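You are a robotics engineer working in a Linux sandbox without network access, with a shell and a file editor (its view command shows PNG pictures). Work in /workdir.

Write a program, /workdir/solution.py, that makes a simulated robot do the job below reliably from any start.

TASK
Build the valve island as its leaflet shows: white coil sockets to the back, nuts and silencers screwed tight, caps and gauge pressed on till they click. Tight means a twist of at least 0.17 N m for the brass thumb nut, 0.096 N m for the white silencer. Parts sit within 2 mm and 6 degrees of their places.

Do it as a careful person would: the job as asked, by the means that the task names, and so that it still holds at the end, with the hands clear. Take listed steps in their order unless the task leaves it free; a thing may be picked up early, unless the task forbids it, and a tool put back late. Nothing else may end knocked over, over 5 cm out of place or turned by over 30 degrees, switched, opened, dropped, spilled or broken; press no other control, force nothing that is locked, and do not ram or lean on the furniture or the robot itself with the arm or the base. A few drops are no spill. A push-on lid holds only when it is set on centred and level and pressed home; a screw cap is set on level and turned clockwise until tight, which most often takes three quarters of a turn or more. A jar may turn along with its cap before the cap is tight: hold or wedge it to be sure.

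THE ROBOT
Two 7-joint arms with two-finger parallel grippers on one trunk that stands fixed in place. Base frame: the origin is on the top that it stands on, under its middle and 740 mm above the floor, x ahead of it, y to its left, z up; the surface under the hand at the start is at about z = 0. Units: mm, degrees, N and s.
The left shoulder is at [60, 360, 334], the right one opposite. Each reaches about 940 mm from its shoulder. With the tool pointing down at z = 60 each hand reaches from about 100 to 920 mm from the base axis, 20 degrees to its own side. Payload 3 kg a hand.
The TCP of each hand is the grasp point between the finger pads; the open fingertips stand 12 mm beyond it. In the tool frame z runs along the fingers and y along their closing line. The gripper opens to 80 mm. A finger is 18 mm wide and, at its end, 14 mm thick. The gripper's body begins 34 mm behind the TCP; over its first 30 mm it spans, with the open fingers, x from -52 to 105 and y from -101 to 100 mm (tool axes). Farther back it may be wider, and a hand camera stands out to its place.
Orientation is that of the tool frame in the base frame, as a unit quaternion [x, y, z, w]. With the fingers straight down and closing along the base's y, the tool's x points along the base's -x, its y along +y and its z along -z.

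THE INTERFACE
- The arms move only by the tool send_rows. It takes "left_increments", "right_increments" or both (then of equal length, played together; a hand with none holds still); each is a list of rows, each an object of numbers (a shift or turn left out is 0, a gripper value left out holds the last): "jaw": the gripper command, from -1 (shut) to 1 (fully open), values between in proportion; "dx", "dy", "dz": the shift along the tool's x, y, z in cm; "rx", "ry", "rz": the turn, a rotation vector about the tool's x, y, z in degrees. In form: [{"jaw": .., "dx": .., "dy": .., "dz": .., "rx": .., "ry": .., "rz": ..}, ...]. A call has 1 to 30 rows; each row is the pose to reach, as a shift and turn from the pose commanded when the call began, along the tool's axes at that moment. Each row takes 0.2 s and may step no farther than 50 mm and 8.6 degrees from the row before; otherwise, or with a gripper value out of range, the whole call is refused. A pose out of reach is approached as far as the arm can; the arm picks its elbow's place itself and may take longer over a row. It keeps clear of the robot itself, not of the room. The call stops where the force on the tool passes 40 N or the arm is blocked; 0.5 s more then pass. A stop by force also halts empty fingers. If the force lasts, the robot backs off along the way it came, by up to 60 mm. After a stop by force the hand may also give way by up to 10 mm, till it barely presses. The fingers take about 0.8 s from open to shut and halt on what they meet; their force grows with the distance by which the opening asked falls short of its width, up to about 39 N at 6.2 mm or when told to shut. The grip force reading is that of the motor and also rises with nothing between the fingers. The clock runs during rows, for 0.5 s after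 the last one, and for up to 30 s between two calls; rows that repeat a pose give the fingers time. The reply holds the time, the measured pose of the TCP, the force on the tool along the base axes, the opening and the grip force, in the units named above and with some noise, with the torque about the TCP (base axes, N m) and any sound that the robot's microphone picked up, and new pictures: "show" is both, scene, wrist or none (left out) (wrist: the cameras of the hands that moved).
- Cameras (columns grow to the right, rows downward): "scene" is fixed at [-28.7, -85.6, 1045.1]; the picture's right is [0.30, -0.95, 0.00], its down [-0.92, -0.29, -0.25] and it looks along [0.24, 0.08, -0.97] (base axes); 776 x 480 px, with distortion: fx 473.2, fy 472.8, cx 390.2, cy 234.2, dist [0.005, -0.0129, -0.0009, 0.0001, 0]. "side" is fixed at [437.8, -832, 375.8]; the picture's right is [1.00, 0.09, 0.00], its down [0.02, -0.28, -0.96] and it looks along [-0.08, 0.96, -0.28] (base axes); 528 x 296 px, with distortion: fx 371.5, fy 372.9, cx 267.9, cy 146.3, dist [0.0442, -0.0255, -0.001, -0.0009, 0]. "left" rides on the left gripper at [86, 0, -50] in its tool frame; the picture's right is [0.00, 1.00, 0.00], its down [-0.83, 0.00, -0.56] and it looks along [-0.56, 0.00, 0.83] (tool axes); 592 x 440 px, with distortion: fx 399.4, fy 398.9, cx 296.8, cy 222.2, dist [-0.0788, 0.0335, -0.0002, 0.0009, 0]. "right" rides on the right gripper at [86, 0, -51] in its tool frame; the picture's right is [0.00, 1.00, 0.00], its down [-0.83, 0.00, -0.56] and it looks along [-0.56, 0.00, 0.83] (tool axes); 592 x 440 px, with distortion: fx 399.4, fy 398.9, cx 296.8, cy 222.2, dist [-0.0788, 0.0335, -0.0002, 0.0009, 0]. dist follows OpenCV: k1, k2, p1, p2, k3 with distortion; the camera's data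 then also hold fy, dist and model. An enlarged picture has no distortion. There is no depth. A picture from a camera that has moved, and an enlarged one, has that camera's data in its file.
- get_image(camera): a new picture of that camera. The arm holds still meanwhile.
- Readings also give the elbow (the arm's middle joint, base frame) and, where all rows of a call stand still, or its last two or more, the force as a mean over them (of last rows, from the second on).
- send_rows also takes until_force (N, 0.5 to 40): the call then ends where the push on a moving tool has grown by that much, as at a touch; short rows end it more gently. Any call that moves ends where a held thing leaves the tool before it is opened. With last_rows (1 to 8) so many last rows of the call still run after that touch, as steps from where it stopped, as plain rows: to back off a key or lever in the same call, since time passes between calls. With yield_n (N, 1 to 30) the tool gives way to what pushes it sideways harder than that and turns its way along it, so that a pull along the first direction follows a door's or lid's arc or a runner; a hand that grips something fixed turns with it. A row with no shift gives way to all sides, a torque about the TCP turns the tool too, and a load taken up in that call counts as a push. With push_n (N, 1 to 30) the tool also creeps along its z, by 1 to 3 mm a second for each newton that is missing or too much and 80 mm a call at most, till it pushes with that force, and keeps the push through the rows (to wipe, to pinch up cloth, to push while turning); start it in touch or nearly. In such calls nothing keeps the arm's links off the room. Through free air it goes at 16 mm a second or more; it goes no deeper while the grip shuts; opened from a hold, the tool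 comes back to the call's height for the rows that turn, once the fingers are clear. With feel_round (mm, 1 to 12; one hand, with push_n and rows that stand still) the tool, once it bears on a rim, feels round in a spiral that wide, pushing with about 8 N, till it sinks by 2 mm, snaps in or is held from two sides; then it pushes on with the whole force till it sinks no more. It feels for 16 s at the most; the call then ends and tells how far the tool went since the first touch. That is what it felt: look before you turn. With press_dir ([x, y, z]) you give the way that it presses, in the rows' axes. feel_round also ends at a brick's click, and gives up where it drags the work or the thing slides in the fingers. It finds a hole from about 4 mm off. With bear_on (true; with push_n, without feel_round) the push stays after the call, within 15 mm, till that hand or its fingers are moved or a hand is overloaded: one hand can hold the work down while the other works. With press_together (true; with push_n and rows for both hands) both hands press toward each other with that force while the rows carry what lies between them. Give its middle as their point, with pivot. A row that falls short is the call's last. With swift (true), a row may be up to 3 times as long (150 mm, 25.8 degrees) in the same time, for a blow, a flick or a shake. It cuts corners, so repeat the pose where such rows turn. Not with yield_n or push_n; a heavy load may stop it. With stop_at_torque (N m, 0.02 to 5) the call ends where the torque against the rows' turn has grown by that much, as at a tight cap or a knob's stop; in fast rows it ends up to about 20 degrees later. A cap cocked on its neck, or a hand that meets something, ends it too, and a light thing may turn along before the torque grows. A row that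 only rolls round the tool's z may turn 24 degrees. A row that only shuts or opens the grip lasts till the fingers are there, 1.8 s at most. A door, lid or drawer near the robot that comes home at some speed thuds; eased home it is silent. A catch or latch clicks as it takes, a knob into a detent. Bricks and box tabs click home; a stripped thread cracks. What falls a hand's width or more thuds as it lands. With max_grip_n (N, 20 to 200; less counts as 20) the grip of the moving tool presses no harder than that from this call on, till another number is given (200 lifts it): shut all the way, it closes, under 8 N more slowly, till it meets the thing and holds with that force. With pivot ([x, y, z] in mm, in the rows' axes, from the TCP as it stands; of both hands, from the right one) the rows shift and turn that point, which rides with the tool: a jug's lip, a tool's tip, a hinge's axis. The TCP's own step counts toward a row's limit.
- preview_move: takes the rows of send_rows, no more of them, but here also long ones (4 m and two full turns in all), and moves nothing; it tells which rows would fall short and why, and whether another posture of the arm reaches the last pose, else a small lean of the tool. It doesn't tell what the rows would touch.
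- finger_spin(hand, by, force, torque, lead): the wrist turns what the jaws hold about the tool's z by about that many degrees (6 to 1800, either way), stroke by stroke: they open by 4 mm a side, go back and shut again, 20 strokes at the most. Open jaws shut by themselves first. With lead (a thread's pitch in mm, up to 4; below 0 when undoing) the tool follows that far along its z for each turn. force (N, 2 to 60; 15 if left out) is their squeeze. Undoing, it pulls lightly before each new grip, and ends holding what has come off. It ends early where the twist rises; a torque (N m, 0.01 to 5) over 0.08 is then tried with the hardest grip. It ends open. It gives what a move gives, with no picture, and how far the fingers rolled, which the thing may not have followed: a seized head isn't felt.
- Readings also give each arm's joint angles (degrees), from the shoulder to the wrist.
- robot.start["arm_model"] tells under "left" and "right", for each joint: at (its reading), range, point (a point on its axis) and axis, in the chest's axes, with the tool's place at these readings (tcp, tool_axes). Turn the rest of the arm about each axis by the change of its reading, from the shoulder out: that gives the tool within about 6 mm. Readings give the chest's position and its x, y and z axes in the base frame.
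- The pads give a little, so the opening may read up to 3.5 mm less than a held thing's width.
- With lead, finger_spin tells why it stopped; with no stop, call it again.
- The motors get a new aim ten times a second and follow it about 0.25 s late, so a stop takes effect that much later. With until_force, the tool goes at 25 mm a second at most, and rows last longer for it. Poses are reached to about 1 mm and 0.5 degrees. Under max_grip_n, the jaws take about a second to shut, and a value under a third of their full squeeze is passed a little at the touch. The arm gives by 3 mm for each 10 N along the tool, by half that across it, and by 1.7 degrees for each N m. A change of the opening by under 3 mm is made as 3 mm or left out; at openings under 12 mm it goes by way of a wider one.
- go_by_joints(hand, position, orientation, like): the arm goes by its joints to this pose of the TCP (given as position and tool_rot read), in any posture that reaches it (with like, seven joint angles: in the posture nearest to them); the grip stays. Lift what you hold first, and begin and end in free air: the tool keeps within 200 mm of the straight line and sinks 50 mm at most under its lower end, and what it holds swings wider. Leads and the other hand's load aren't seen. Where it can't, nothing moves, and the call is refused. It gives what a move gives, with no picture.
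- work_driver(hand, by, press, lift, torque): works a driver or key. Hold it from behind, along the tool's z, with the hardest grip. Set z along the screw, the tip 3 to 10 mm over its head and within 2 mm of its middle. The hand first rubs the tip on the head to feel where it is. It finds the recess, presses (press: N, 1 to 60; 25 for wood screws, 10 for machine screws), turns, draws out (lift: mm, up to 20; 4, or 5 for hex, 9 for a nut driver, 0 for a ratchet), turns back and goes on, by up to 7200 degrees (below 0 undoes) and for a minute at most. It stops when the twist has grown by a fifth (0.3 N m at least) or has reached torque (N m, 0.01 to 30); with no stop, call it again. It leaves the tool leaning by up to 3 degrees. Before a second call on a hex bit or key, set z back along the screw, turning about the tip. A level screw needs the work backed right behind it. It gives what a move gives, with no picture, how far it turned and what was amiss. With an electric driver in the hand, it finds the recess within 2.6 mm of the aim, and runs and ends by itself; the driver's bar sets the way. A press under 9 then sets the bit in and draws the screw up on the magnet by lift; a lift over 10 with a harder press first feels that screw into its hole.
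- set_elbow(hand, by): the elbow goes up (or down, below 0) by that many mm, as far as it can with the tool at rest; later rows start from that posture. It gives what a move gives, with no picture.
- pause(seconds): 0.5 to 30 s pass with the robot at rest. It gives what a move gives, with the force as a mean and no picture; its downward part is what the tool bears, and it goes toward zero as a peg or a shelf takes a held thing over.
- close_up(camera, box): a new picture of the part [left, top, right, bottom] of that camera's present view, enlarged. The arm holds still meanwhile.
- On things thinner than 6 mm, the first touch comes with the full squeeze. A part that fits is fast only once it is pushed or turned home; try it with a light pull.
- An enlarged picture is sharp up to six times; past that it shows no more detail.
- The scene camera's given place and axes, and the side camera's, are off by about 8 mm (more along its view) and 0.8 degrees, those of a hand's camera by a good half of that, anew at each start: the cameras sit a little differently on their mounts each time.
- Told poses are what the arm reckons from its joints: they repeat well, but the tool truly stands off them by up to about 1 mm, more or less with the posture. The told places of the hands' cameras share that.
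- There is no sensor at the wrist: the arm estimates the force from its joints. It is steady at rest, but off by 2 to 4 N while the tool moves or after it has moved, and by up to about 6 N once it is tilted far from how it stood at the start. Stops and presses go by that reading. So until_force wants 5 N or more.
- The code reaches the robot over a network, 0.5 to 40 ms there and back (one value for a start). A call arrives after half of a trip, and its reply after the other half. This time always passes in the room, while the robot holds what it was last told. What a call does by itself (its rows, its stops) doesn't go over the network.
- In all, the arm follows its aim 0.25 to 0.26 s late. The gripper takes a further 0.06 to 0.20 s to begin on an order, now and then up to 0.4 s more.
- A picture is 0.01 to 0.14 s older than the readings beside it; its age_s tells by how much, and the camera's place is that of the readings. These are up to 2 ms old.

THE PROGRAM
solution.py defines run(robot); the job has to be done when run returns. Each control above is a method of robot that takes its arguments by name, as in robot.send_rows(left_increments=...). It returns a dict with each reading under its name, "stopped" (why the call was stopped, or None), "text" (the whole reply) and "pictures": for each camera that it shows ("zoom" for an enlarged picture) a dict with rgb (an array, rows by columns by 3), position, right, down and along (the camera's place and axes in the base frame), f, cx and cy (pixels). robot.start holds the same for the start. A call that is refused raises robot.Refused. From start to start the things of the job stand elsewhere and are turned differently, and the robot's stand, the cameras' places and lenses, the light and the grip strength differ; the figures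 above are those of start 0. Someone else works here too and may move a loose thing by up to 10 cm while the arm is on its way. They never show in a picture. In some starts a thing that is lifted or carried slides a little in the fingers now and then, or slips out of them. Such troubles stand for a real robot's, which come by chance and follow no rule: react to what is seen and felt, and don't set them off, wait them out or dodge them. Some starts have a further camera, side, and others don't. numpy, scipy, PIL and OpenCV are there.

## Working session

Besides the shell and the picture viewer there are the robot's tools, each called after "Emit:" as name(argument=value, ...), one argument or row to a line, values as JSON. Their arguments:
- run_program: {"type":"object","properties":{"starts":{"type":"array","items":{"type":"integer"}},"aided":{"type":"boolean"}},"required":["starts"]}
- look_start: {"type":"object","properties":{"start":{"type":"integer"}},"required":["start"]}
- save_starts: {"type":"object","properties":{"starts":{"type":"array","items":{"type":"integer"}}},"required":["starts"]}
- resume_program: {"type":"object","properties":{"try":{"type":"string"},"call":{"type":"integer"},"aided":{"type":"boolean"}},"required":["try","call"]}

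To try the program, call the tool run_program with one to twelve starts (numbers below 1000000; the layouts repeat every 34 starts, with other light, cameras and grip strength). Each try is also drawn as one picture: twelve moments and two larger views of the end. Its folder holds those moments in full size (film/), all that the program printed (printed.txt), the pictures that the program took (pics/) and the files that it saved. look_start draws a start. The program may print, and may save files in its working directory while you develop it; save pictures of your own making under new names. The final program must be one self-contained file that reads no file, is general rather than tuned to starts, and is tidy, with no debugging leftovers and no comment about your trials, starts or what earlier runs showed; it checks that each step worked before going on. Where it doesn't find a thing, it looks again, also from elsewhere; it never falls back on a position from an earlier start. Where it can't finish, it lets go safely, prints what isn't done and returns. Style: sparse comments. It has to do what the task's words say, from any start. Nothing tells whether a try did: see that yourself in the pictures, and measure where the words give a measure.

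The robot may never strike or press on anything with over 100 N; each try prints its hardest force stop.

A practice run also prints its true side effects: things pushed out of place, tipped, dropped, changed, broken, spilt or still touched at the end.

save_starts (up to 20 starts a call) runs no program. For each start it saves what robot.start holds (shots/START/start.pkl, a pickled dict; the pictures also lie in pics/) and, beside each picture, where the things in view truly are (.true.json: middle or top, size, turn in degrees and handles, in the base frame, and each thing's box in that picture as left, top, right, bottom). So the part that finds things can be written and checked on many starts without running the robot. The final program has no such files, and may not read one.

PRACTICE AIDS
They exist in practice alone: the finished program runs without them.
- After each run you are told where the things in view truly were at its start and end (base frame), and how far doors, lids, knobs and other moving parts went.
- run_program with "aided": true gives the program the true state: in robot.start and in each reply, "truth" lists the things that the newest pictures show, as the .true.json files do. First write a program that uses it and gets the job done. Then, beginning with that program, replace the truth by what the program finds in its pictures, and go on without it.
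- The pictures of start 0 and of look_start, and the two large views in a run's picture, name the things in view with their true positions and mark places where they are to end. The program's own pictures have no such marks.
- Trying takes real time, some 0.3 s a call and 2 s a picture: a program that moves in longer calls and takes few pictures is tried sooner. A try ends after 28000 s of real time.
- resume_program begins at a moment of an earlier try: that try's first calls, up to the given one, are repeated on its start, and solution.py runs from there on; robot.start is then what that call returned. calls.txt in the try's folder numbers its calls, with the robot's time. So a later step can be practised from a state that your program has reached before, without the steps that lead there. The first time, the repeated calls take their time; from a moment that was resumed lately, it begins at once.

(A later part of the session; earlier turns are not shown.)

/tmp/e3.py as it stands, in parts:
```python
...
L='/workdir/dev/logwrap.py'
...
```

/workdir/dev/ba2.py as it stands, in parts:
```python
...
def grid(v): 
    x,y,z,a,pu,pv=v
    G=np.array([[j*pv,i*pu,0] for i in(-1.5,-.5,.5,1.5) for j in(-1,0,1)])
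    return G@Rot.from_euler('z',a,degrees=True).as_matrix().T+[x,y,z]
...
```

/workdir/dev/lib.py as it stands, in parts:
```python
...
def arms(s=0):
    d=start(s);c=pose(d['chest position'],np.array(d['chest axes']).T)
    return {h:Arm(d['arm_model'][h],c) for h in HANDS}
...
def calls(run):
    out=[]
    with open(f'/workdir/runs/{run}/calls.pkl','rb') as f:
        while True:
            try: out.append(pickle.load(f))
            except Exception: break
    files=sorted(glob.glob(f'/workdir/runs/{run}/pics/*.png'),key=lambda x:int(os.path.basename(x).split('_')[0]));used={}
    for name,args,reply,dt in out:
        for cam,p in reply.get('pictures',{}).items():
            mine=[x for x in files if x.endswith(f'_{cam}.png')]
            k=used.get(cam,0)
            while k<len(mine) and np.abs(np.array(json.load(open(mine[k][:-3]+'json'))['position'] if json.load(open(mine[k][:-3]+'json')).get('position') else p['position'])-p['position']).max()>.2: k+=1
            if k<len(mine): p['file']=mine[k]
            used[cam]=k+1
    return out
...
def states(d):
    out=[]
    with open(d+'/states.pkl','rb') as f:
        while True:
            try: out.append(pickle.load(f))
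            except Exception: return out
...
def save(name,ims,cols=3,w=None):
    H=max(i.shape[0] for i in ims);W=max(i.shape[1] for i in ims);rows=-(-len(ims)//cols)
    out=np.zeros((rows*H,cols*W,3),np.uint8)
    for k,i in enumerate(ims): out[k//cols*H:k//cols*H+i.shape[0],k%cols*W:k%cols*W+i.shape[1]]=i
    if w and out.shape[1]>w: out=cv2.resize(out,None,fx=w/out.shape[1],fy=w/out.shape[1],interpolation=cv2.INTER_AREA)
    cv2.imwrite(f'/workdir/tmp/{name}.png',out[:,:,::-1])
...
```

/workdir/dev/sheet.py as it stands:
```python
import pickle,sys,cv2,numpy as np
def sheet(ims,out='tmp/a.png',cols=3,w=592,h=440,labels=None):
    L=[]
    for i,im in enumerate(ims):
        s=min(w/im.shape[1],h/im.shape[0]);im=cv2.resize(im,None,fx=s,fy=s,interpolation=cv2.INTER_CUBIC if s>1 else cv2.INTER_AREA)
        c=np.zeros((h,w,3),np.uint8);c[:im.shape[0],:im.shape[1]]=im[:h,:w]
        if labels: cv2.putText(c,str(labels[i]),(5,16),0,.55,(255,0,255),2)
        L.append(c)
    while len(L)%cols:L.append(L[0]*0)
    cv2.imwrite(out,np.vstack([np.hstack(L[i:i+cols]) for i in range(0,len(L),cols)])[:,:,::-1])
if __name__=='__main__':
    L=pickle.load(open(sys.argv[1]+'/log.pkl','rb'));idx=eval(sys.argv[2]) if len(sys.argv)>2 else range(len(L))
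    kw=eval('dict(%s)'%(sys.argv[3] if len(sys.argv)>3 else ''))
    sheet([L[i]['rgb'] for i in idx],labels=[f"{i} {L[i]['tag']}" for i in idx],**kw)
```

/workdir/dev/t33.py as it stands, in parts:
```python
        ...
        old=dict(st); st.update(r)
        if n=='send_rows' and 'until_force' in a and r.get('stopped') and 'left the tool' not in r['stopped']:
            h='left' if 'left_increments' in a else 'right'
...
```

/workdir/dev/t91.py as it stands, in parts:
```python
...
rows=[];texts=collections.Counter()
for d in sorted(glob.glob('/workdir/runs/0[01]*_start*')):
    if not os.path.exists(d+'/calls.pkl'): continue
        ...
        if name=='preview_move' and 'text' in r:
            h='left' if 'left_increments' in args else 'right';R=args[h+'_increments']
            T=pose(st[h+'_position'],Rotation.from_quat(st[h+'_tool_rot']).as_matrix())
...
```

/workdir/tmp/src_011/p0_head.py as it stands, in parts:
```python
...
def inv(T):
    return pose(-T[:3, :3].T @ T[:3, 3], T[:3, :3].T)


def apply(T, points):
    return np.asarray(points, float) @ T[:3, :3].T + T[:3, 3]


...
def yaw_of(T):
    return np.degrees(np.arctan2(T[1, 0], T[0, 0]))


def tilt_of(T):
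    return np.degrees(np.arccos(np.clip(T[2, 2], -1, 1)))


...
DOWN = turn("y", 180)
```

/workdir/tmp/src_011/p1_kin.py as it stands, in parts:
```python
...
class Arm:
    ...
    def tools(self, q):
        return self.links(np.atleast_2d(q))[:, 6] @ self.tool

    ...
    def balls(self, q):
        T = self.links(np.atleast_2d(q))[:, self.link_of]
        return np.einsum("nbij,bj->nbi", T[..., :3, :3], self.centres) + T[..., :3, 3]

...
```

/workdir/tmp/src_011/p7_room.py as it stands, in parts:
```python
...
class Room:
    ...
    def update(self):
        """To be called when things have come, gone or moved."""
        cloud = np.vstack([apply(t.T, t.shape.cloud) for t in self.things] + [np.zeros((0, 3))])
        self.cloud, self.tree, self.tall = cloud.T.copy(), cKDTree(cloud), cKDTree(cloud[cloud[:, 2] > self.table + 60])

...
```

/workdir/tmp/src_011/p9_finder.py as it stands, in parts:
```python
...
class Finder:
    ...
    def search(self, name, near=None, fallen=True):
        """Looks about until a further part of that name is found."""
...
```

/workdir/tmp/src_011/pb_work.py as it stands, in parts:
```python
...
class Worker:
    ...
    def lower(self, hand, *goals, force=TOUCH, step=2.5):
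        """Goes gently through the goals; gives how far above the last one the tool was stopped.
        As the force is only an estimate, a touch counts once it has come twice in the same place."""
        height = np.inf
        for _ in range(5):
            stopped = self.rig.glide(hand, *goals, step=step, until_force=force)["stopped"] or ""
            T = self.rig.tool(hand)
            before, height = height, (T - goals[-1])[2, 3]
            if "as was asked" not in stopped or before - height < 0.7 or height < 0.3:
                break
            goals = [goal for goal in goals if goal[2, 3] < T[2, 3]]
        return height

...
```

Emit:
run_program(
  starts=[39,42,44,45,47,48,55,56,57,58],
  aided=true,
)

```text
start 39: the program ran to its end; ended at 1026 s after 822 calls; force stops 0; side effects: none; picture: runs/012_start39/film.png
truly, at the start (base frame, mm): orange seal plate middle [359.0, 396.0, 17.0], turned -101.0 degrees; orange seal plate middle [349.0, 345.0, 17.0], turned -101.0 degrees; orange seal plate middle [339.0, 294.0, 17.0], turned -101.0 degrees; orange seal plate middle [329.0, 243.0, 17.0], turned -101.0 degrees; blue valve middle [88.0, 171.0, 35.0], turned -7.0 degrees; red valve middle [184.0, 92.0, 35.0], turned -177.0 degrees; green valve middle [205.0, 375.0, 35.0], turned 175.0 degrees; black blanking block middle [204.0, -98.0, 16.0], turned 101.0 degrees; clamp bar middle [413.0, 306.0, 18.0], turned -101.0 degrees; solenoid coil middle [178.0, -242.0, 14.0], turned 144.0 degrees; solenoid coil middle [289.0, -195.0, 14.0], turned -65.0 degrees; solenoid coil middle [400.0, -399.0, 14.0], turned -152.0 degrees; brass thumb nut middle [142.0, -150.0, 8.0], turned -13.0 degrees; brass thumb nut middle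 [225.0, -445.0, 8.0], turned -93.0 degrees; yellow coil cap middle [58.0, -100.0, 7.0], turned 161.0 degrees; yellow coil cap middle [310.0, -251.0, 7.0], turned 84.0 degrees
truly, at the end (base frame, mm): orange seal plate middle [359.0, 396.0, 17.0], turned -101.0 degrees; orange seal plate middle [349.0, 345.0, 17.0], turned -101.0 degrees; orange seal plate middle [339.0, 294.0, 17.0], turned -101.0 degrees; orange seal plate middle [329.0, 243.0, 17.0], turned -101.0 degrees; blue valve middle [88.0, 171.0, 35.0], turned -7.0 degrees; red valve middle [184.0, 92.0, 35.0], turned -177.0 degrees; green valve middle [205.0, 375.0, 35.0], turned 175.0 degrees; black blanking block middle [204.0, -98.0, 16.0], turned 101.0 degrees; clamp bar middle [413.0, 306.0, 18.0], turned -101.0 degrees; solenoid coil middle [178.0, -242.0, 14.0], turned 144.0 degrees; solenoid coil middle [289.0, -195.0, 14.0], turned -65.0 degrees; solenoid coil middle [400.0, -399.0, 14.0], turned -152.0 degrees; brass thumb nut middle [142.0, -150.0, 8.0], turned -13.0 degrees; brass thumb nut middle [225.0, -445.0, 8.0], turned -93.0 degrees; yellow coil cap middle [154.0, -83.0, 7.0], turned 169.0 degrees; yellow coil cap middle [310.0, -251.0, 7.0], turned 84.0 degrees

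start 42: the program ran to its end; ended at 1019 s after 690 calls; force stops 3, the hardest at 40 N; side effects: none; picture: runs/012_start42/film.png
truly, at the start (base frame, mm): orange seal plate middle [295.0, 295.0, 17.0], turned -87.0 degrees; orange seal plate middle [298.0, 243.0, 17.0], turned -87.0 degrees; orange seal plate middle [301.0, 191.0, 17.0], turned -87.0 degrees; orange seal plate middle [304.0, 139.0, 17.0], turned -87.0 degrees; blue valve middle [159.0, 54.0, 35.0], turned -86.0 degrees; red valve middle [436.0, 105.0, 35.0], turned -2.0 degrees; green valve middle [419.0, 391.0, 35.0], turned -168.0 degrees; black blanking block middle [33.0, 100.0, 16.0], turned 3.0 degrees; clamp bar middle [369.0, 221.0, 18.0], turned -87.0 degrees; solenoid coil middle [192.0, -198.0, 14.0], turned -70.0 degrees; solenoid coil middle [201.0, -284.0, 14.0], turned -105.0 degrees; solenoid coil middle [356.0, -402.0, 14.0], turned -86.0 degrees; brass thumb nut middle [395.0, -49.0, 8.0], turned 16.0 degrees; brass thumb nut middle [180.0, -332.0, 8.0], turned 103.0 degrees; yellow coil cap middle [431.0, -105.0, 7.0], turned -51.0 degrees; yellow coil cap middle [349.0, -326.0, 7.0], turned 99.0 degrees
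truly, at the end (base frame, mm): orange seal plate middle [295.0, 295.0, 17.0], turned -87.0 degrees; orange seal plate middle [298.0, 243.0, 17.0], turned -87.0 degrees; orange seal plate middle [301.0, 191.0, 17.0], turned -87.0 degrees; orange seal plate middle [304.0, 139.0, 17.0], turned -87.0 degrees; blue valve middle [159.0, 54.0, 35.0], turned -86.0 degrees; red valve middle [436.0, 105.0, 35.0], turned -2.0 degrees; green valve middle [419.0, 391.0, 35.0], turned -168.0 degrees; black blanking block middle [33.0, 100.0, 16.0], turned 3.0 degrees; clamp bar middle [369.0, 221.0, 18.0], turned -87.0 degrees; solenoid coil middle [192.0, -198.0, 14.0], turned -70.0 degrees; solenoid coil middle [201.0, -284.0, 14.0], turned -105.0 degrees; solenoid coil middle [356.0, -402.0, 14.0], turned -86.0 degrees; brass thumb nut middle [395.0, -49.0, 8.0], turned 16.0 degrees; brass thumb nut middle [180.0, -332.0, 8.0], turned 103.0 degrees; yellow coil cap middle [431.0, -105.0, 7.0], turned -51.0 degrees; yellow coil cap middle [349.0, -326.0, 7.0], turned 99.0 degrees

start 44: the program ran to its end; ended at 1094 s after 812 calls; force stops 0; side effects: none; picture: runs/012_start44/film.png
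truly, at the start (base frame, mm): orange seal plate middle [368.0, 327.0, 17.0], turned -80.0 degrees; orange seal plate middle [377.0, 276.0, 17.0], turned -80.0 degrees; orange seal plate middle [386.0, 225.0, 17.0], turned -80.0 degrees; orange seal plate middle [395.0, 174.0, 17.0], turned -80.0 degrees; blue valve middle [244.0, 323.0, 35.0], turned 105.0 degrees; red valve middle [314.0, 496.0, 35.0], turned -49.0 degrees; green valve middle [124.0, 47.0, 35.0], turned -80.0 degrees; black blanking block middle [161.0, 301.0, 16.0], turned -175.0 degrees; clamp bar middle [450.0, 263.0, 18.0], turned -80.0 degrees; solenoid coil middle [276.0, -140.0, 14.0], turned -82.0 degrees; solenoid coil middle [223.0, -170.0, 14.0], turned -130.0 degrees; solenoid coil middle [344.0, -322.0, 14.0], turned -55.0 degrees; brass thumb nut middle [431.0, 55.0, 8.0], turned 86.0 degrees; brass thumb nut middle [250.0, -320.0, 8.0], turned 137.0 degrees; yellow coil cap middle [346.0, -13.0, 7.0], turned -47.0 degrees; yellow coil cap middle [259.0, -273.0, 7.0], turned -180.0 degrees
truly, at the end (base frame, mm): orange seal plate middle [368.0, 327.0, 17.0], turned -80.0 degrees; orange seal plate middle [377.0, 276.0, 17.0], turned -80.0 degrees; orange seal plate middle [386.0, 225.0, 17.0], turned -80.0 degrees; orange seal plate middle [395.0, 174.0, 17.0], turned -80.0 degrees; blue valve middle [244.0, 323.0, 35.0], turned 105.0 degrees; red valve middle [314.0, 496.0, 35.0], turned -49.0 degrees; green valve middle [124.0, 47.0, 35.0], turned -80.0 degrees; black blanking block middle [161.0, 301.0, 16.0], turned -175.0 degrees; clamp bar middle [450.0, 263.0, 18.0], turned -80.0 degrees; solenoid coil middle [276.0, -140.0, 14.0], turned -82.0 degrees; solenoid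 coil middle [223.0, -170.0, 14.0], turned -130.0 degrees; solenoid coil middle [344.0, -322.0, 14.0], turned -55.0 degrees; brass thumb nut middle [431.0, 55.0, 8.0], turned 86.0 degrees; brass thumb nut middle [250.0, -320.0, 8.0], turned 137.0 degrees; yellow coil cap middle [346.0, -13.0, 7.0], turned -47.0 degrees; yellow coil cap middle [259.0, -273.0, 7.0], turned -180.0 degrees

start 45: the program ran to its end; ended at 1166 s after 890 calls; force stops 4, the hardest at 57 N; side effects: none; picture: runs/012_start45/film.png
truly, at the start (base frame, mm): orange seal plate middle [353.0, 332.0, 17.0], turned -80.0 degrees; orange seal plate middle [362.0, 281.0, 17.0], turned -80.0 degrees; orange seal plate middle [371.0, 229.0, 17.0], turned -80.0 degrees; orange seal plate middle [380.0, 178.0, 17.0], turned -80.0 degrees; blue valve middle [198.0, 237.0, 35.0], turned -1.0 degrees; red valve middle [396.0, -33.0, 35.0], turned -125.0 degrees; green valve middle [190.0, 90.0, 35.0], turned 104.0 degrees; black blanking block middle [118.0, 15.0, 16.0], turned 50.0 degrees; clamp bar middle [435.0, 267.0, 18.0], turned -80.0 degrees; solenoid coil middle [262.0, -267.0, 14.0], turned -80.0 degrees; solenoid coil middle [406.0, -357.0, 14.0], turned -70.0 degrees; solenoid coil middle [317.0, -298.0, 14.0], turned -94.0 degrees; brass thumb nut middle [174.0, -139.0, 8.0], turned 98.0 degrees; brass thumb nut middle [123.0, -228.0, 8.0], turned 85.0 degrees; yellow coil cap middle [175.0, -30.0, 7.0], turned -50.0 degrees; yellow coil cap middle [452.0, -329.0, 7.0], turned 115.0 degrees
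truly, at the end (base frame, mm): orange seal plate middle [353.0, 332.0, 17.0], turned -80.0 degrees; orange seal plate middle [362.0, 281.0, 17.0], turned -80.0 degrees; orange seal plate middle [371.0, 229.0, 17.0], turned -80.0 degrees; orange seal plate middle [380.0, 178.0, 17.0], turned -80.0 degrees; blue valve middle [198.0, 237.0, 35.0], turned -1.0 degrees; red valve middle [396.0, -33.0, 35.0], turned -125.0 degrees; green valve middle [190.0, 90.0, 35.0], turned 104.0 degrees; black blanking block middle [118.0, 15.0, 16.0], turned 50.0 degrees; clamp bar middle [435.0, 267.0, 18.0], turned -80.0 degrees; solenoid coil middle [262.0, -267.0, 14.0], turned -80.0 degrees; solenoid coil middle [406.0, -357.0, 14.0], turned -70.0 degrees; solenoid coil middle [317.0, -298.0, 14.0], turned -94.0 degrees; brass thumb nut middle [174.0, -139.0, 8.0], turned 98.0 degrees; brass thumb nut middle [123.0, -228.0, 8.0], turned 85.0 degrees; yellow coil cap middle [175.0, -30.0, 7.0], turned -50.0 degrees; yellow coil cap middle [452.0, -329.0, 7.0], turned 115.0 degrees

start 47: the program ran to its end; ended at 1110 s after 898 calls; force stops 0; side effects: none; picture: runs/012_start47/film.png
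truly, at the start (base frame, mm): orange seal plate middle [336.0, 479.0, 17.0], turned -95.0 degrees; orange seal plate middle [331.0, 428.0, 17.0], turned -95.0 degrees; orange seal plate middle [326.0, 376.0, 17.0], turned -95.0 degrees; orange seal plate middle [321.0, 324.0, 17.0], turned -95.0 degrees; blue valve middle [377.0, 544.0, 35.0], turned 119.0 degrees; red valve middle [129.0, 478.0, 35.0], turned 18.0 degrees; green valve middle [361.0, 192.0, 35.0], turned 116.0 degrees; black blanking block middle [119.0, 160.0, 16.0], turned 40.0 degrees; clamp bar middle [398.0, 395.0, 18.0], turned -95.0 degrees; solenoid coil middle [399.0, 93.0, 14.0], turned 158.0 degrees; solenoid coil middle [310.0, -110.0, 14.0], turned -101.0 degrees; solenoid coil middle [296.0, -197.0, 14.0], turned -83.0 degrees; brass thumb nut middle [457.0, 171.0, 8.0], turned 29.0 degrees; brass thumb nut middle [93.0, -64.0, 8.0], turned 79.0 degrees; yellow coil cap middle [383.0, -38.0, 7.0], turned 108.0 degrees; yellow coil cap middle [288.0, -152.0, 7.0], turned 23.0 degrees
truly, at the end (base frame, mm): orange seal plate middle [336.0, 479.0, 17.0], turned -95.0 degrees; orange seal plate middle [331.0, 428.0, 17.0], turned -95.0 degrees; orange seal plate middle [326.0, 376.0, 17.0], turned -95.0 degrees; orange seal plate middle [321.0, 324.0, 17.0], turned -95.0 degrees; blue valve middle [377.0, 544.0, 35.0], turned 119.0 degrees; red valve middle [129.0, 478.0, 35.0], turned 18.0 degrees; green valve middle [361.0, 192.0, 35.0], turned 116.0 degrees; black blanking block middle [50.0, 138.0, 16.0], turned 54.0 degrees; clamp bar middle [398.0, 395.0, 18.0], turned -95.0 degrees; solenoid coil middle [399.0, 93.0, 14.0], turned 158.0 degrees; solenoid coil middle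 [310.0, -110.0, 14.0], turned -101.0 degrees; solenoid coil middle [296.0, -197.0, 14.0], turned -83.0 degrees; brass thumb nut middle [457.0, 171.0, 8.0], turned 29.0 degrees; brass thumb nut middle [93.0, -64.0, 8.0], turned 79.0 degrees; yellow coil cap middle [383.0, -38.0, 7.0], turned 108.0 degrees; yellow coil cap middle [288.0, -152.0, 7.0], turned 23.0 degrees

start 48: the program ran to its end; ended at 1078 s after 844 calls; force stops 0; side effects: none; picture: runs/012_start48/film.png
truly, at the start (base frame, mm): orange seal plate middle [349.0, 351.0, 17.0], turned -87.0 degrees; orange seal plate middle [352.0, 299.0, 17.0], turned -87.0 degrees; orange seal plate middle [354.0, 248.0, 17.0], turned -87.0 degrees; orange seal plate middle [357.0, 196.0, 17.0], turned -87.0 degrees; blue valve middle [263.0, 256.0, 35.0], turned -102.0 degrees; red valve middle [185.0, 60.0, 35.0], turned -12.0 degrees; green valve middle [179.0, 435.0, 35.0], turned 162.0 degrees; black blanking block middle [194.0, 323.0, 16.0], turned -167.0 degrees; clamp bar middle [423.0, 277.0, 18.0], turned -87.0 degrees; solenoid coil middle [220.0, -194.0, 14.0], turned -91.0 degrees; solenoid coil middle [279.0, -185.0, 14.0], turned -93.0 degrees; solenoid coil middle [298.0, -255.0, 14.0], turned -78.0 degrees; brass thumb nut middle [413.0, 44.0, 8.0], turned -81.0 degrees; brass thumb nut middle [113.0, -239.0, 8.0], turned 165.0 degrees; yellow coil cap middle [94.0, -87.0, 7.0], turned 73.0 degrees; yellow coil cap middle [109.0, -170.0, 7.0], turned 75.0 degrees
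truly, at the end (base frame, mm): orange seal plate middle [349.0, 351.0, 17.0], turned -87.0 degrees; orange seal plate middle [352.0, 299.0, 17.0], turned -87.0 degrees; orange seal plate middle [354.0, 248.0, 17.0], turned -87.0 degrees; orange seal plate middle [357.0, 196.0, 17.0], turned -87.0 degrees; blue valve middle [263.0, 256.0, 35.0], turned -102.0 degrees; red valve middle [185.0, 60.0, 35.0], turned -12.0 degrees; green valve middle [179.0, 435.0, 35.0], turned 162.0 degrees; black blanking block middle [194.0, 323.0, 16.0], turned -167.0 degrees; clamp bar middle [423.0, 277.0, 18.0], turned -87.0 degrees; solenoid coil middle [220.0, -194.0, 14.0], turned -91.0 degrees; solenoid coil middle [279.0, -185.0, 14.0], turned -93.0 degrees; solenoid coil middle [298.0, -255.0, 14.0], turned -78.0 degrees; brass thumb nut middle [413.0, 44.0, 8.0], turned -81.0 degrees; brass thumb nut middle [113.0, -239.0, 8.0], turned 165.0 degrees; yellow coil cap middle [94.0, -87.0, 7.0], turned 73.0 degrees; yellow coil cap middle [109.0, -170.0, 7.0], turned 75.0 degrees

start 55: the program ran to its end; ended at 1121 s after 881 calls; force stops 9, the hardest at 67 N; side effects: none; picture: runs/012_start55/film.png
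truly, at the start (base frame, mm): orange seal plate middle [343.0, 371.0, 17.0], turned -85.0 degrees; orange seal plate middle [347.0, 319.0, 17.0], turned -85.0 degrees; orange seal plate middle [351.0, 267.0, 17.0], turned -85.0 degrees; orange seal plate middle [356.0, 215.0, 17.0], turned -85.0 degrees; blue valve middle [252.0, 345.0, 35.0], turned 68.0 degrees; red valve middle [174.0, 219.0, 35.0], turned 83.0 degrees; green valve middle [543.0, 283.0, 35.0], turned -96.0 degrees; black blanking block middle [432.0, -14.0, 16.0], turned 68.0 degrees; clamp bar middle [419.0, 299.0, 18.0], turned -85.0 degrees; solenoid coil middle [303.0, -148.0, 14.0], turned -45.0 degrees; solenoid coil middle [281.0, -196.0, 14.0], turned -91.0 degrees; solenoid coil middle [357.0, -337.0, 14.0], turned -147.0 degrees; brass thumb nut middle [136.0, -175.0, 8.0], turned -47.0 degrees; brass thumb nut middle [210.0, -229.0, 8.0], turned -115.0 degrees; yellow coil cap middle [348.0, 38.0, 7.0], turned -6.0 degrees; yellow coil cap middle [352.0, -224.0, 7.0], turned 87.0 degrees
truly, at the end (base frame, mm): orange seal plate middle [343.0, 371.0, 17.0], turned -85.0 degrees; orange seal plate middle [347.0, 319.0, 17.0], turned -85.0 degrees; orange seal plate middle [351.0, 267.0, 17.0], turned -85.0 degrees; orange seal plate middle [356.0, 215.0, 17.0], turned -85.0 degrees; blue valve middle [252.0, 345.0, 35.0], turned 68.0 degrees; red valve middle [174.0, 219.0, 35.0], turned 83.0 degrees; green valve middle [543.0, 283.0, 35.0], turned -96.0 degrees; black blanking block middle [432.0, -14.0, 16.0], turned 68.0 degrees; clamp bar middle [419.0, 299.0, 18.0], turned -85.0 degrees; solenoid coil middle [303.0, -148.0, 14.0], turned -45.0 degrees; solenoid coil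 middle [281.0, -196.0, 14.0], turned -91.0 degrees; solenoid coil middle [357.0, -337.0, 14.0], turned -147.0 degrees; brass thumb nut middle [136.0, -175.0, 8.0], turned -47.0 degrees; brass thumb nut middle [210.0, -229.0, 8.0], turned -115.0 degrees; yellow coil cap middle [348.0, 38.0, 7.0], turned -6.0 degrees; yellow coil cap middle [352.0, -224.0, 7.0], turned 87.0 degrees

start 56: the program ran to its end; ended at 1099 s after 886 calls; force stops 0; side effects: none; picture: runs/012_start56/film.png
truly, at the start (base frame, mm): orange seal plate middle [398.0, 640.0, 17.0], turned -103.0 degrees; orange seal plate middle [386.0, 589.0, 17.0], turned -103.0 degrees; orange seal plate middle [375.0, 539.0, 17.0], turned -103.0 degrees; orange seal plate middle [363.0, 488.0, 17.0], turned -103.0 degrees; blue valve middle [111.0, 659.0, 35.0], turned -156.0 degrees; red valve middle [465.0, 314.0, 35.0], turned 17.0 degrees; green valve middle [243.0, 410.0, 35.0], turned 59.0 degrees; black blanking block middle [244.0, 556.0, 16.0], turned 33.0 degrees; clamp bar middle [449.0, 548.0, 18.0], turned -103.0 degrees; solenoid coil middle [158.0, 86.0, 14.0], turned -56.0 degrees; solenoid coil middle [297.0, 14.0, 14.0], turned -89.0 degrees; solenoid coil middle [242.0, -69.0, 14.0], turned -116.0 degrees; brass thumb nut middle [354.0, 17.0, 8.0], turned 53.0 degrees; brass thumb nut middle [151.0, -29.0, 8.0], turned -82.0 degrees; yellow coil cap middle [228.0, 163.0, 7.0], turned -137.0 degrees; yellow coil cap middle [390.0, 88.0, 7.0], turned 98.0 degrees
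truly, at the end (base frame, mm): orange seal plate middle [398.0, 640.0, 17.0], turned -103.0 degrees; orange seal plate middle [386.0, 589.0, 17.0], turned -103.0 degrees; orange seal plate middle [375.0, 539.0, 17.0], turned -103.0 degrees; orange seal plate middle [363.0, 488.0, 17.0], turned -103.0 degrees; blue valve middle [111.0, 659.0, 35.0], turned -156.0 degrees; red valve middle [465.0, 314.0, 35.0], turned 17.0 degrees; green valve middle [243.0, 410.0, 35.0], turned 59.0 degrees; black blanking block middle [244.0, 556.0, 16.0], turned 33.0 degrees; clamp bar middle [449.0, 548.0, 18.0], turned -103.0 degrees; solenoid coil middle [158.0, 86.0, 14.0], turned -56.0 degrees; solenoid coil middle [297.0, 14.0, 14.0], turned -89.0 degrees; solenoid coil middle [242.0, -69.0, 14.0], turned -116.0 degrees; brass thumb nut middle [354.0, 17.0, 8.0], turned 53.0 degrees; brass thumb nut middle [151.0, -29.0, 8.0], turned -82.0 degrees; yellow coil cap middle [390.0, 88.0, 7.0], turned 98.0 degrees; yellow coil cap middle [284.0, -190.0, 7.0], turned -174.0 degrees

start 57: the program ran to its end; ended at 1056 s after 818 calls; force stops 0; side effects: none; picture: runs/012_start57/film.png
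truly, at the start (base frame, mm): orange seal plate middle [308.0, 400.0, 17.0], turned -122.0 degrees; orange seal plate middle [280.0, 356.0, 17.0], turned -122.0 degrees; orange seal plate middle [253.0, 312.0, 17.0], turned -122.0 degrees; orange seal plate middle [225.0, 267.0, 17.0], turned -122.0 degrees; blue valve middle [454.0, 50.0, 35.0], turned -60.0 degrees; red valve middle [471.0, 264.0, 35.0], turned -42.0 degrees; green valve middle [186.0, 139.0, 35.0], turned 109.0 degrees; black blanking block middle [378.0, 0.0, 16.0], turned -81.0 degrees; clamp bar middle [326.0, 297.0, 18.0], turned -122.0 degrees; solenoid coil middle [237.0, -180.0, 14.0], turned -92.0 degrees; solenoid coil middle [289.0, -213.0, 14.0], turned 78.0 degrees; solenoid coil middle [397.0, -362.0, 14.0], turned -107.0 degrees; brass thumb nut middle [467.0, -51.0, 8.0], turned -179.0 degrees; brass thumb nut middle [247.0, -310.0, 8.0], turned 110.0 degrees; yellow coil cap middle [223.0, -43.0, 7.0], turned -40.0 degrees; yellow coil cap middle [339.0, -230.0, 7.0], turned 86.0 degrees
truly, at the end (base frame, mm): orange seal plate middle [308.0, 400.0, 17.0], turned -122.0 degrees; orange seal plate middle [280.0, 356.0, 17.0], turned -122.0 degrees; orange seal plate middle [253.0, 312.0, 17.0], turned -122.0 degrees; orange seal plate middle [225.0, 267.0, 17.0], turned -122.0 degrees; blue valve middle [454.0, 50.0, 35.0], turned -60.0 degrees; red valve middle [471.0, 264.0, 35.0], turned -42.0 degrees; green valve middle [186.0, 139.0, 35.0], turned 109.0 degrees; black blanking block middle [378.0, 0.0, 16.0], turned -81.0 degrees; clamp bar middle [326.0, 297.0, 18.0], turned -122.0 degrees; solenoid coil middle [237.0, -180.0, 14.0], turned -92.0 degrees; solenoid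 coil middle [289.0, -213.0, 14.0], turned 78.0 degrees; solenoid coil middle [397.0, -362.0, 14.0], turned -107.0 degrees; brass thumb nut middle [467.0, -51.0, 8.0], turned -179.0 degrees; brass thumb nut middle [247.0, -310.0, 8.0], turned 110.0 degrees; yellow coil cap middle [223.0, -43.0, 7.0], turned -40.0 degrees; yellow coil cap middle [339.0, -230.0, 7.0], turned 86.0 degrees

start 58: the program ran to its end; ended at 1115 s after 868 calls; force stops 0; side effects: none; picture: runs/012_start58/film.png
truly, at the start (base frame, mm): orange seal plate middle [399.0, 598.0, 17.0], turned -105.0 degrees; orange seal plate middle [385.0, 548.0, 17.0], turned -105.0 degrees; orange seal plate middle [371.0, 498.0, 17.0], turned -105.0 degrees; orange seal plate middle [358.0, 448.0, 17.0], turned -105.0 degrees; blue valve middle [266.0, 450.0, 35.0], turned 23.0 degrees; red valve middle [127.0, 648.0, 35.0], turned 10.0 degrees; green valve middle [382.0, 294.0, 35.0], turned 115.0 degrees; black blanking block middle [273.0, 556.0, 16.0], turned 146.0 degrees; clamp bar middle [446.0, 505.0, 18.0], turned -105.0 degrees; solenoid coil middle [229.0, 35.0, 14.0], turned -162.0 degrees; solenoid coil middle [297.0, 23.0, 14.0], turned -71.0 degrees; solenoid coil middle [206.0, -76.0, 14.0], turned -47.0 degrees; brass thumb nut middle [54.0, 171.0, 8.0], turned -64.0 degrees; brass thumb nut middle [75.0, 81.0, 8.0], turned -143.0 degrees; yellow coil cap middle [333.0, 68.0, 7.0], turned -161.0 degrees; yellow coil cap middle [367.0, -39.0, 7.0], turned 64.0 degrees
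truly, at the end (base frame, mm): orange seal plate middle [399.0, 598.0, 17.0], turned -105.0 degrees; orange seal plate middle [385.0, 548.0, 17.0], turned -105.0 degrees; orange seal plate middle [371.0, 498.0, 17.0], turned -105.0 degrees; orange seal plate middle [358.0, 448.0, 17.0], turned -105.0 degrees; blue valve middle [266.0, 450.0, 35.0], turned 23.0 degrees; red valve middle [127.0, 648.0, 35.0], turned 10.0 degrees; green valve middle [382.0, 294.0, 35.0], turned 115.0 degrees; black blanking block middle [273.0, 556.0, 16.0], turned 146.0 degrees; clamp bar middle [446.0, 505.0, 18.0], turned -105.0 degrees; solenoid coil middle [236.0, -53.0, 14.0], turned -170.0 degrees; solenoid coil middle [297.0, 23.0, 14.0], turned -71.0 degrees; solenoid coil middle [206.0, -76.0, 14.0], turned -47.0 degrees; brass thumb nut middle [54.0, 171.0, 8.0], turned -64.0 degrees; brass thumb nut middle [75.0, 81.0, 8.0], turned -143.0 degrees; yellow coil cap middle [333.0, 68.0, 7.0], turned -161.0 degrees; yellow coil cap middle [367.0, -39.0, 7.0], turned 64.0 degrees
```

```bash
cd /workdir/dev; cat > t94.py <<'E'
from lib import *
import collections
D=[]
for d in sorted(glob.glob('/workdir/runs/012_*')):
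    with open(d+'/probe.pkl','rb') as f:
        while True:
            try: D.append({**pickle.load(f),'s':int(d[-2:])})
            except Exception: break
pickle.dump(D,open('/workdir/tmp/probe.pkl','wb'))
c=collections.Counter()
for r in D:
    if r['kind']=='trouble': c['trouble',r['why'][:30]]+=1
    else:
        m=re.search(r"row \d+: (.*?);",r['text']);c[r['kind'],re.sub(r'\d','#',m[1])[:36] if m else 'ok',re.sub(r'[\d.]+','#',str(r.get('stopped')))[:50]]+=1
for k,n in sorted(c.items()): print(n,k)
for r in D:
    if 'force' in str(r.get('stopped')): print(r['s'],r['h'],r['T'][:3,3].round(),round(tilt_of(r['T']@DOWN)),r['q'].round(),r['stopped'][:80])
print([r['said'] for r in D if 'body' in r.get('text','') and 'said' in r][0])
E
python3 t94.py; grep -n -i "force\|stopp" ../runs/012_start55/calls.txt | cut -c1-220 | head -12
```

```text
3 ('mast', 'joint # at its end (# is at the shou', 'None')
1 ('mast', 'joint #, # at its end (# is at the s', 'None')
143 ('mast', 'ok', 'None')
1 ('mast', "the arm can't take that pose from th", 'None')
319 ('mast', "the arm would meet the robot's body", 'None')
1 ('mast', "the arm would meet the robot's body", 'stopped in row # (right hand): the arm was blocked')
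31 ('other', 'ok', 'None')
175 ('other', 'the arm would meet the other arm', 'None')
260 ('other', "the arm would meet the robot's body", 'None')
37 ('own', 'joint # at its end (# is at the shou', 'None')
1 ('own', 'joint # at its end (# is at the shou', 'stopped in row # (right hand): the arm was blocked')
126 ('own', 'joint #, # at its end (# is at the s', 'None')
1 ('own', 'joint #, #, # at its end (# is at th', 'None')
82 ('own', 'ok', 'None')
1 ('own', 'ok', 'stopped in row # (right hand): the force on the to')
540 ('own', "the arm would meet the robot's body", 'None')
15 ('trouble', 'the arm was stopped on its way')
34 ('trouble', 'the robot declines all ways fo')
254 ('trouble', 'there is no free way for the a')
45 right [ 199. -241.   35.] 30 [ 67.   6. -19. 173. -28.  30.   2.] stopped in row 8 (right hand): the force on the tool passed its limit at 40 N (t
time_s: 6.0
left_position: [319.7, 470.2, 619.4]
left_tool_rot: [0.0, 1.0, 0.001, 0.0]
left_wrist_force: [-0.2, -1.6, 0.0]
left_wrist_torque: [0.08, -0.03, 0.0]
left_opening: 80.0
left_gripper_force: 0.1
left_joint angles: [-4.2, -41.9, -9.4, 112.3, -6.7, 109.0, -13.4]
left_elbow: [-91.1, 363.1, 624
```

```bash
cd /workdir/dev; cat > t95.py <<'E'
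from lib import *
D=pickle.load(open('/workdir/tmp/probe.pkl','rb'));A=arms(0)
for r in D:
    if r['kind']=='trouble' and 'stopped' in r['why']:
        h,b=r['barred'][-1];print(r['s'],h,b[:7].round().astype(int),'->',b[7:].round().astype(int),A[h].tools(b[7:])[0][:3,3].round())
for run in ('011_start44','011_start47','011_start49','011_start39','011_start55'):
    C=calls(run);st=dict(C[0][2])
    for i,(name,a,r,dt) in enumerate(C[1:],1):
        s=r.get('stopped') or ''
        if s and 'as was asked' not in s and 'twist' not in s and 'left the tool' not in s:
            h=a.get('hand') or ('left' if 'left_increments' in a else 'right')
            print(run[-2:],i,name,h,np.round(st[h+'_joint angles']).astype(int),'->',np.round(r[h+'_joint angles']).astype(int),np.round(a.get('like',[0])).astype(int),np.round(r[h+'_position']),np.round(r[h+'_wrist_force']),s[s.find(':')+2:][:30])
        if 'refused' not in r: st.update(r)
E
python3 t95.py | sed -e 's/  */ /g'; head -c 600 ../runs/012_start55/calls.txt
```

```text
42 left [-40 -54 66 169 34 78 -48] -> [-84 -49 76 170 40 70 -49] [231. 466. 138.]
42 left [-79 -48 74 170 37 70 -47] -> [-88 -15 72 162 98 22 12] [394. 516. 132.]
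42 left [ 75 80 -85 162 53 111 -52] -> [ 72 86 -76 160 62 113 -55] [185. 435. 92.]
45 left [ -29 8 44 163 130 -13 -118] -> [ -69 16 51 159 131 -16 -121] [259. 486. 63.]
45 left [ 78 -23 -84 161 85 15 -150] -> [ 78 -13 -93 158 146 -25 -145] [266. 460. 113.]
45 left [ 78 -18 -87 160 122 -12 -139] -> [ 37 -30 -48 136 57 49 -104] [569. 386. 459.]
55 left [-25 -84 -75 168 -56 95 66] -> [-23 -77 -96 169 -74 84 65] [ 89. 576. 93.]
55 left [-28 -74 -71 169 -58 95 33] -> [-22 -62 -92 169 -73 78 35] [ 56. 573. 86.]
55 left [-33 -24 -70 173 -46 46 18] -> [ 12 -28 -53 170 -29 57 21] [249. 482. 134.]
55 left [-22 -64 -74 169 -62 107 10] -> [-19 -55 -83 169 -67 96 11] [ 1. 540. 119.]
55 left [-31 -32 -65 171 -53 78 0] -> [ 11 -38 -72 170 -57 75 11] [148. 542. 119.]
55 left [-28 -34 -64 172 -54 77 3] -> [-18 -34 -27 168 -24 81 -56] [169. 511. 198.]
55 left [-29 -35 -61 172 -52 78 0] -> [ 19 -43 -63 171 -55 93 -1] [144. 525. 159.]
55 left [-23 -36 -60 173 -53 80 0] -> [ 3 -43 -42 145 -19 96 -47] [248. 568. 336.]
55 left [ 35 12 -52 138 20 70 -102] -> [ 54 60 -76 165 35 58 -73] [121. 587. 111.]
44 908 go_by_joints left [-43 -13 22 126 -27 90 -75] -> [ -80 12 51 138 -43 72 -131] [ -87 16 58 139 -45 71 -137] [359. 627. 159.] [-2. 3. -1.] the force on the tool passed i
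47 325 go_by_joints left [ 48 36 -75 155 7 99 -28] -> [ 45 33 -68 154 5 98 -27] [ 26 26 -27 148 2 98 -22] [150. 468. 176.] [4. 0. 5.] the force on the tool passed i
47 481 send_rows right [ 61 22 4 133 -2 24 -24] -> [ 61 22 4 134 -2 21 -24] [0] [278. 120. 79.] [-1. 0. -3.] it sank and bears again, or is
49 738 go_by_joints left [ 10 30 -63 146 34 111 -24] -> [ 11 31 -65 147 36 111 -23] [ 21 69 -92 162 56 114 -31] [229. 467. 168.] [-1. 1. 2.] the arm was blocked; the comma
49 815 go_by_joints left [ 20 34 -56 141 25 109 -39] -> [ 27 42 -65 147 29 108 -41] [ 36 74 -83 156 42 111 -55] [198. 446. 148.] [-1. -0. 1.] the arm was blocked; the comma
49 889 go_by_joints left [ -5 0 -27 127 14 117 -23] -> [ 3 27 -49 137 28 122 -29] [ 9 41 -60 141 34 124 -33] [266. 462. 210.] [1. 1. 2.] the force on the tool passed i
49 1170 send_rows left [ 44 70 -61 160 67 88 -53] -> [ 46 69 -63 162 66 88 -53] [0] [126. 469. 31.] [-1. -1. -5.] the force on the tool passed i
39 427 send_rows left [ 64 12 -3 148 3 19 -31] -> [ 63 13 -2 148 3 18 -32] [0] [278. -27. 79.] [-1. -0. 1.] it sank and bears again, or is
39 576 finger_spin left [ 28 2 24 163 -7 13 -47] -> [ -3 3 53 163 -12 13 -148] [0] [278. 68. 94.] [-0. -1. 0.] he force on the tool passed it
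39 1174 send_rows left [ 58 15 0 134 15 37 45] -> [ 58 15 0 135 15 35 45] [0] [308. -71. 114.] [-0. -3. 2.] it sank and bears again, or is
55 823 finger_spin left [-56 16 90 166 -49 20 -39] -> [-55 22 88 165 -56 26 -13] [0] [279. 118. 94.] [ 1. 0. -2.] he arm was blocked (arm near t
1 2.0 s go_by_joints
2 4.8 s go_by_joints
3 6.3 s go_by_joints
4 8.2 s go_by_joints
5 10.0 s go_by_joints
6 11.8 s go_by_joints
7 11.8 s preview_move
8 13.4 s send_rows
9 14.5 s send_rows
10 14.5 s preview_move
11 15.9 s send_rows
12 16.8 s send_rows
13 16.8 s preview_move
14 18.4 s send_rows
15 19.8 s send_rows
16 22.1 s go_by_joints
17 24.1 s go_by_joints
18 26.2 s go_by_joints
19 28.0 s go_by_joints
20 29.9 s go_by_joints
21 31.8 s go_by_joints
22 32.9 s go_by_joints
23 32.9 s preview_move
24 35.1 s send_rows
25 36.6 s send_rows
26 36.6 s preview_move
27 38.7 s send_rows
28 40.3 s send_rows
```

```bash
cd /workdir/dev; rm -f ../tmp/a.png; cat > t96.py <<'E'
from lib import *
A=arms(0)['left']
for s,q in ((44,[-80,12,51,138,-43,72,-131]),(47,[45,33,-68,154,5,98,-27]),(49,[11,31,-65,147,36,111,-23]),(49,[27,42,-65,147,29,108,-41]),(49,[3,27,-49,137,28,122,-29]),(49,[46,69,-63,162,66,88,-53]),(42,[-40,-54,66,169,34,78,-48]),(42,[75,80,-85,162,53,111,-52]),(55,[-25,-84,-75,168,-56,95,66]),(55,[-33,-24,-70,173,-46,46,18]),(55,[35,12,-52,138,20,70,-102]),(45,[78,-18,-87,160,122,-12,-139])):
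    I=states(f'/workdir/runs/011_start{s}')[-1]['island'];b=A.balls(np.array(q,float))[0];L=apply(inv(I),b)
    i=np.argmin(L[:,0]-A.radii);j=np.argmax(L[:,1]+A.radii)
    print(s,I[:2,3].round(),round(yaw_of(I)),'leftmost',A.link_of[i],b[i].round(),L[i].round(),'back',A.link_of[j],b[j].round(),L[j].round())
ims=[]
for s in (13,15,21):
    for f in sorted(os.listdir(f'/workdir/shots/{s}/pics')):
        if f.endswith(('scene.png','side.png')): ims.append(cv2.resize(cv2.imread(f'/workdir/shots/{s}/pics/'+f)[:,:,::-1],(776,480)))
save('a',ims,2,1500)
E
python3 t96.py
```

```text
44 [292.  30.] -90 leftmost 6 [439. 684. 178.] [-654.  147.  150.] back 5 [505. 564. 340.] [-534.  213.  311.]
47 [293. 130.] -90 leftmost 4 [317. 565. 315.] [-436.   24.  288.] back 5 [375. 555. 202.] [-425.   82.  174.]
49 [292.  80.] -90 leftmost 5 [258. 706. 211.] [-626.  -33.  183.] back 3 [317. 470. 577.] [-390.   25.  549.]
49 [292.  80.] -90 leftmost 5 [326. 653. 191.] [-573.   35.  163.] back 3 [375. 376. 528.] [-295.   83.  501.]
49 [292.  80.] -90 leftmost 5 [357. 688. 207.] [-607.   66.  179.] back 4 [354. 650. 295.] [-570.   62.  267.]
49 [292.  80.] -90 leftmost 5 [242. 610. 193.] [-530.  -50.  165.] back 3 [388. 243. 369.] [-163.   95.  342.]
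42 [293. -71.] -90 leftmost 0 [ 18. 410. 334.] [-480. -276.  306.] back 5 [364. 277. 388.] [-347.   70.  360.]
42 [293. -71.] -90 leftmost 5 [332. 545. 291.] [-615.   38.  262.] back 4 [324. 450. 306.] [-521.   30.  278.]
55 [293.  30.] -90 leftmost 5 [ 73. 656. 416.] [-626. -218.  389.] back 6 [157. 613. 250.] [-583. -134.  222.]
55 [293.  30.] -90 leftmost 5 [ 77. 655. 320.] [-626. -214.  292.] back 6 [127. 579. 152.] [-549. -165.  124.]
55 [293.  30.] -90 leftmost 4 [408. 541. 364.] [-511.  116.  336.] back 5 [533. 520. 348.] [-489.  241.  321.]
45 [294. -70.] -90 leftmost 2 [114. 516. 621.] [-586. -181.  592.] back 4 [349. 401. 323.] [-472.   54.  295.]
```

View /workdir/tmp/a.png

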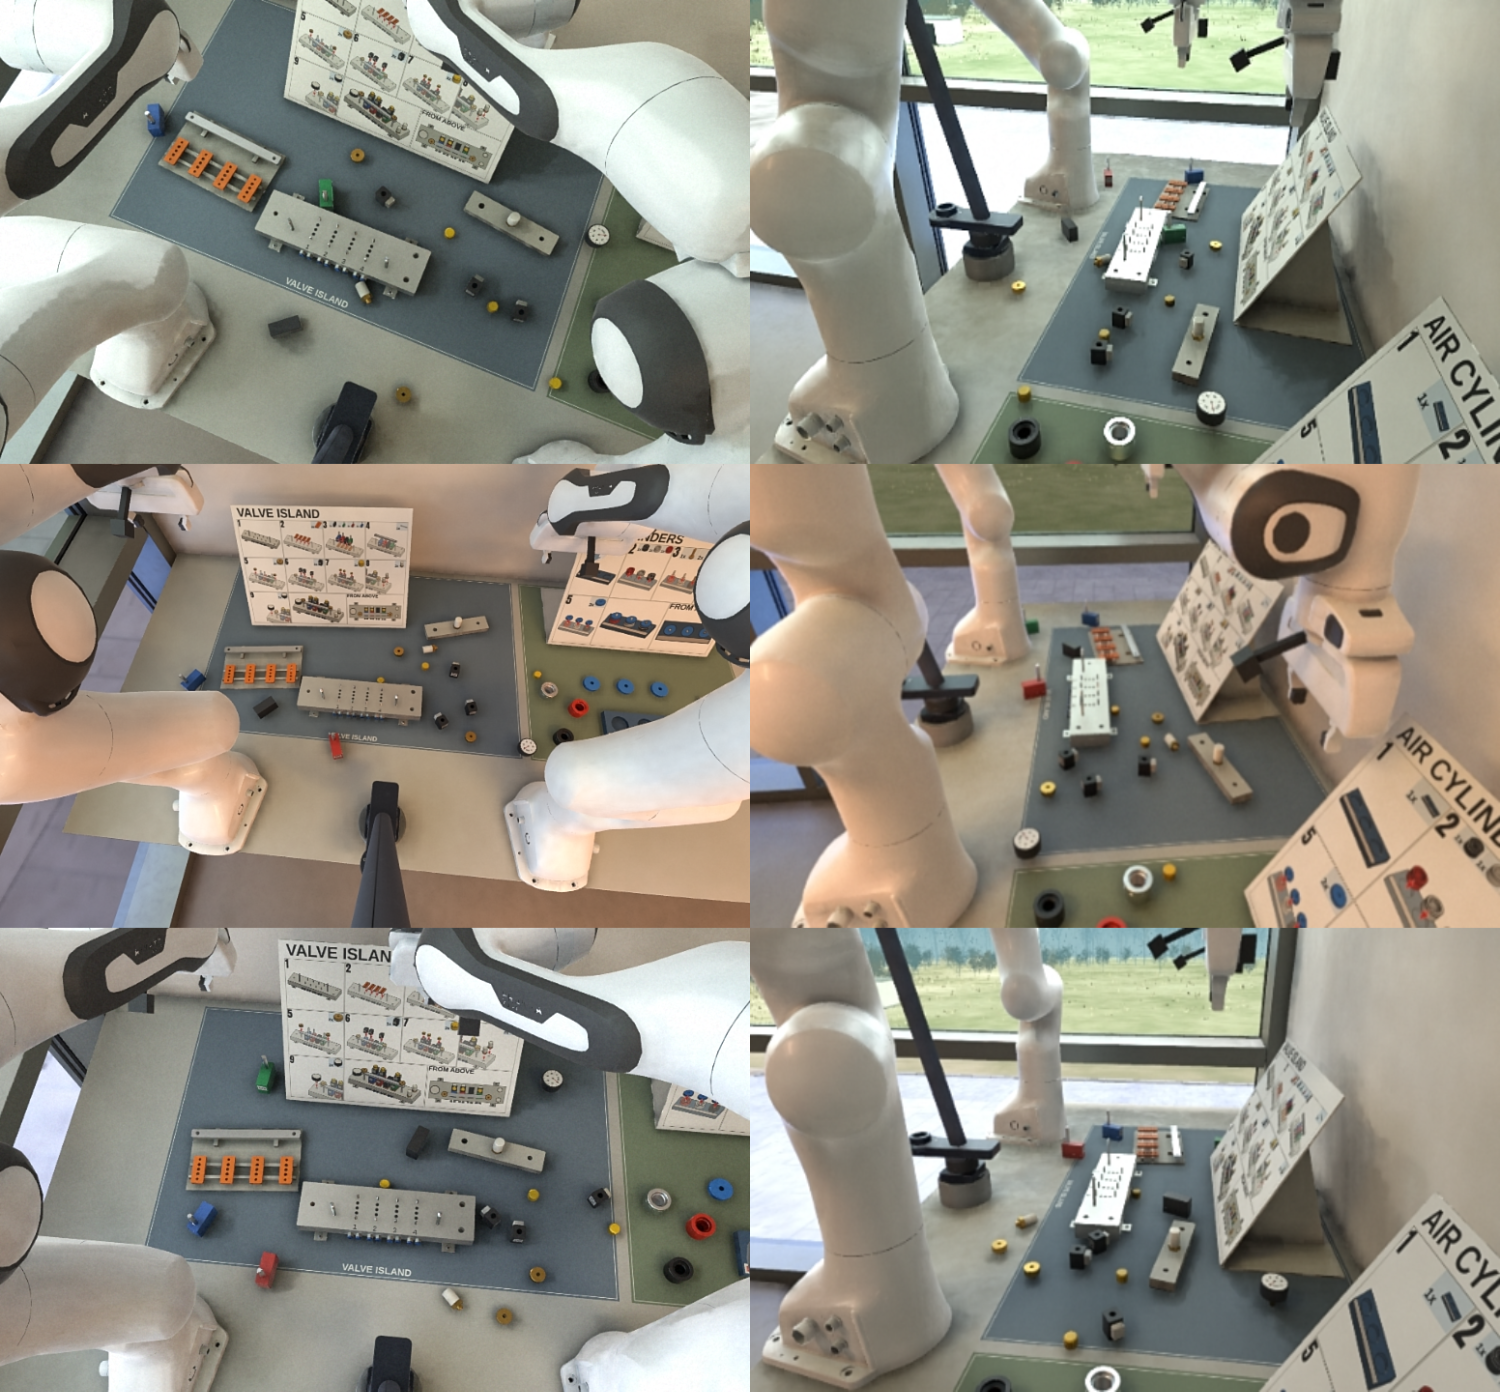

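```bash
cd /workdir/dev; rm -f ../tmp/a.png; cat > t97.py <<'E'
from lib import *
import matplotlib; matplotlib.use('Agg'); import matplotlib.pyplot as plt
A=arms(0)['left'];free=[];bad=[]
def edge(q,I):
    L=apply(inv(I),A.balls(q));L[...,0]-=A.radii;return L
for d in sorted(glob.glob('/workdir/runs/0[01]*_start*')):
    if not os.path.exists(d+'/states.pkl') or not os.path.exists(d+'/calls.pkl'): continue
    S=states(d)
    if not S or S[-1]['island'] is None: continue
    I=S[-1]['island'];C=[]
    with open(d+'/calls.pkl','rb') as f:
        while True:
            try: C.append(pickle.load(f))
            except Exception: break
    st=dict(C[0][2])
    for name,a,r,dt in C[1:]:
        if name=='go_by_joints' and a['hand']=='left' and 'refused' not in r and 'like' in a:
            q0=np.array(st['left_joint angles']);q1=np.array(a['like'] if r['stopped'] else r['left_joint angles'])
            L=edge(np.linspace(q0,q1,12),I)
            if r['stopped']: bad.append((d[-11:],L))
            else: free.append(L[L[...,0]<-560])
        if 'refused' not in r: st.update(r)
for r in pickle.load(open('/workdir/tmp/probe.pkl','rb')):
    if r['h']!='left': continue
    I=states(f"/workdir/runs/011_start{r['s']}")[0]['island'] if 'I' not in dir() or r['s']!=last else I;last=r['s']
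    if r['kind']=='trouble':
        if 'stopped' in r['why']: b=r['barred'][-1][1];bad.append((str(r['s']),edge(np.linspace(b[:7],b[7:],12),I)))
    else: L=edge(np.array([r['q0'],r.get('q',r['q0'])]),I);free.append(L[L[...,0]<-560])
free=np.vstack(free);f,ax=plt.subplots(1,2,figsize=(15,7))
ax[0].plot(free[:,0],free[:,2],'g.',ms=2);ax[1].plot(free[:,0],free[:,1],'g.',ms=2)
for n,L in bad:
    k=np.unravel_index(L[...,0].argmin(),L.shape[:2]);p=L[:,k[1]];print(n,L[k].round(),A.link_of[k[1]])
    if p[:,0].min()<-560: ax[0].plot(p[:,0],p[:,2],'r-');ax[1].plot(p[:,0],p[:,1],'r-')
for a in ax: a.grid();a.set_xlim(-800,-560)
plt.tight_layout();plt.savefig('/workdir/tmp/a.png',dpi=80)
E
timeout 500 python3 t97.py 2>&1 | tail -32
```

```text
Traceback (most recent call last):
  File "/workdir/dev/t97.py", line 2, in <module>
    import matplotlib; matplotlib.use('Agg'); import matplotlib.pyplot as plt
    ^^^^^^^^^^^^^^^^^
ModuleNotFoundError: No module named 'matplotlib'
```

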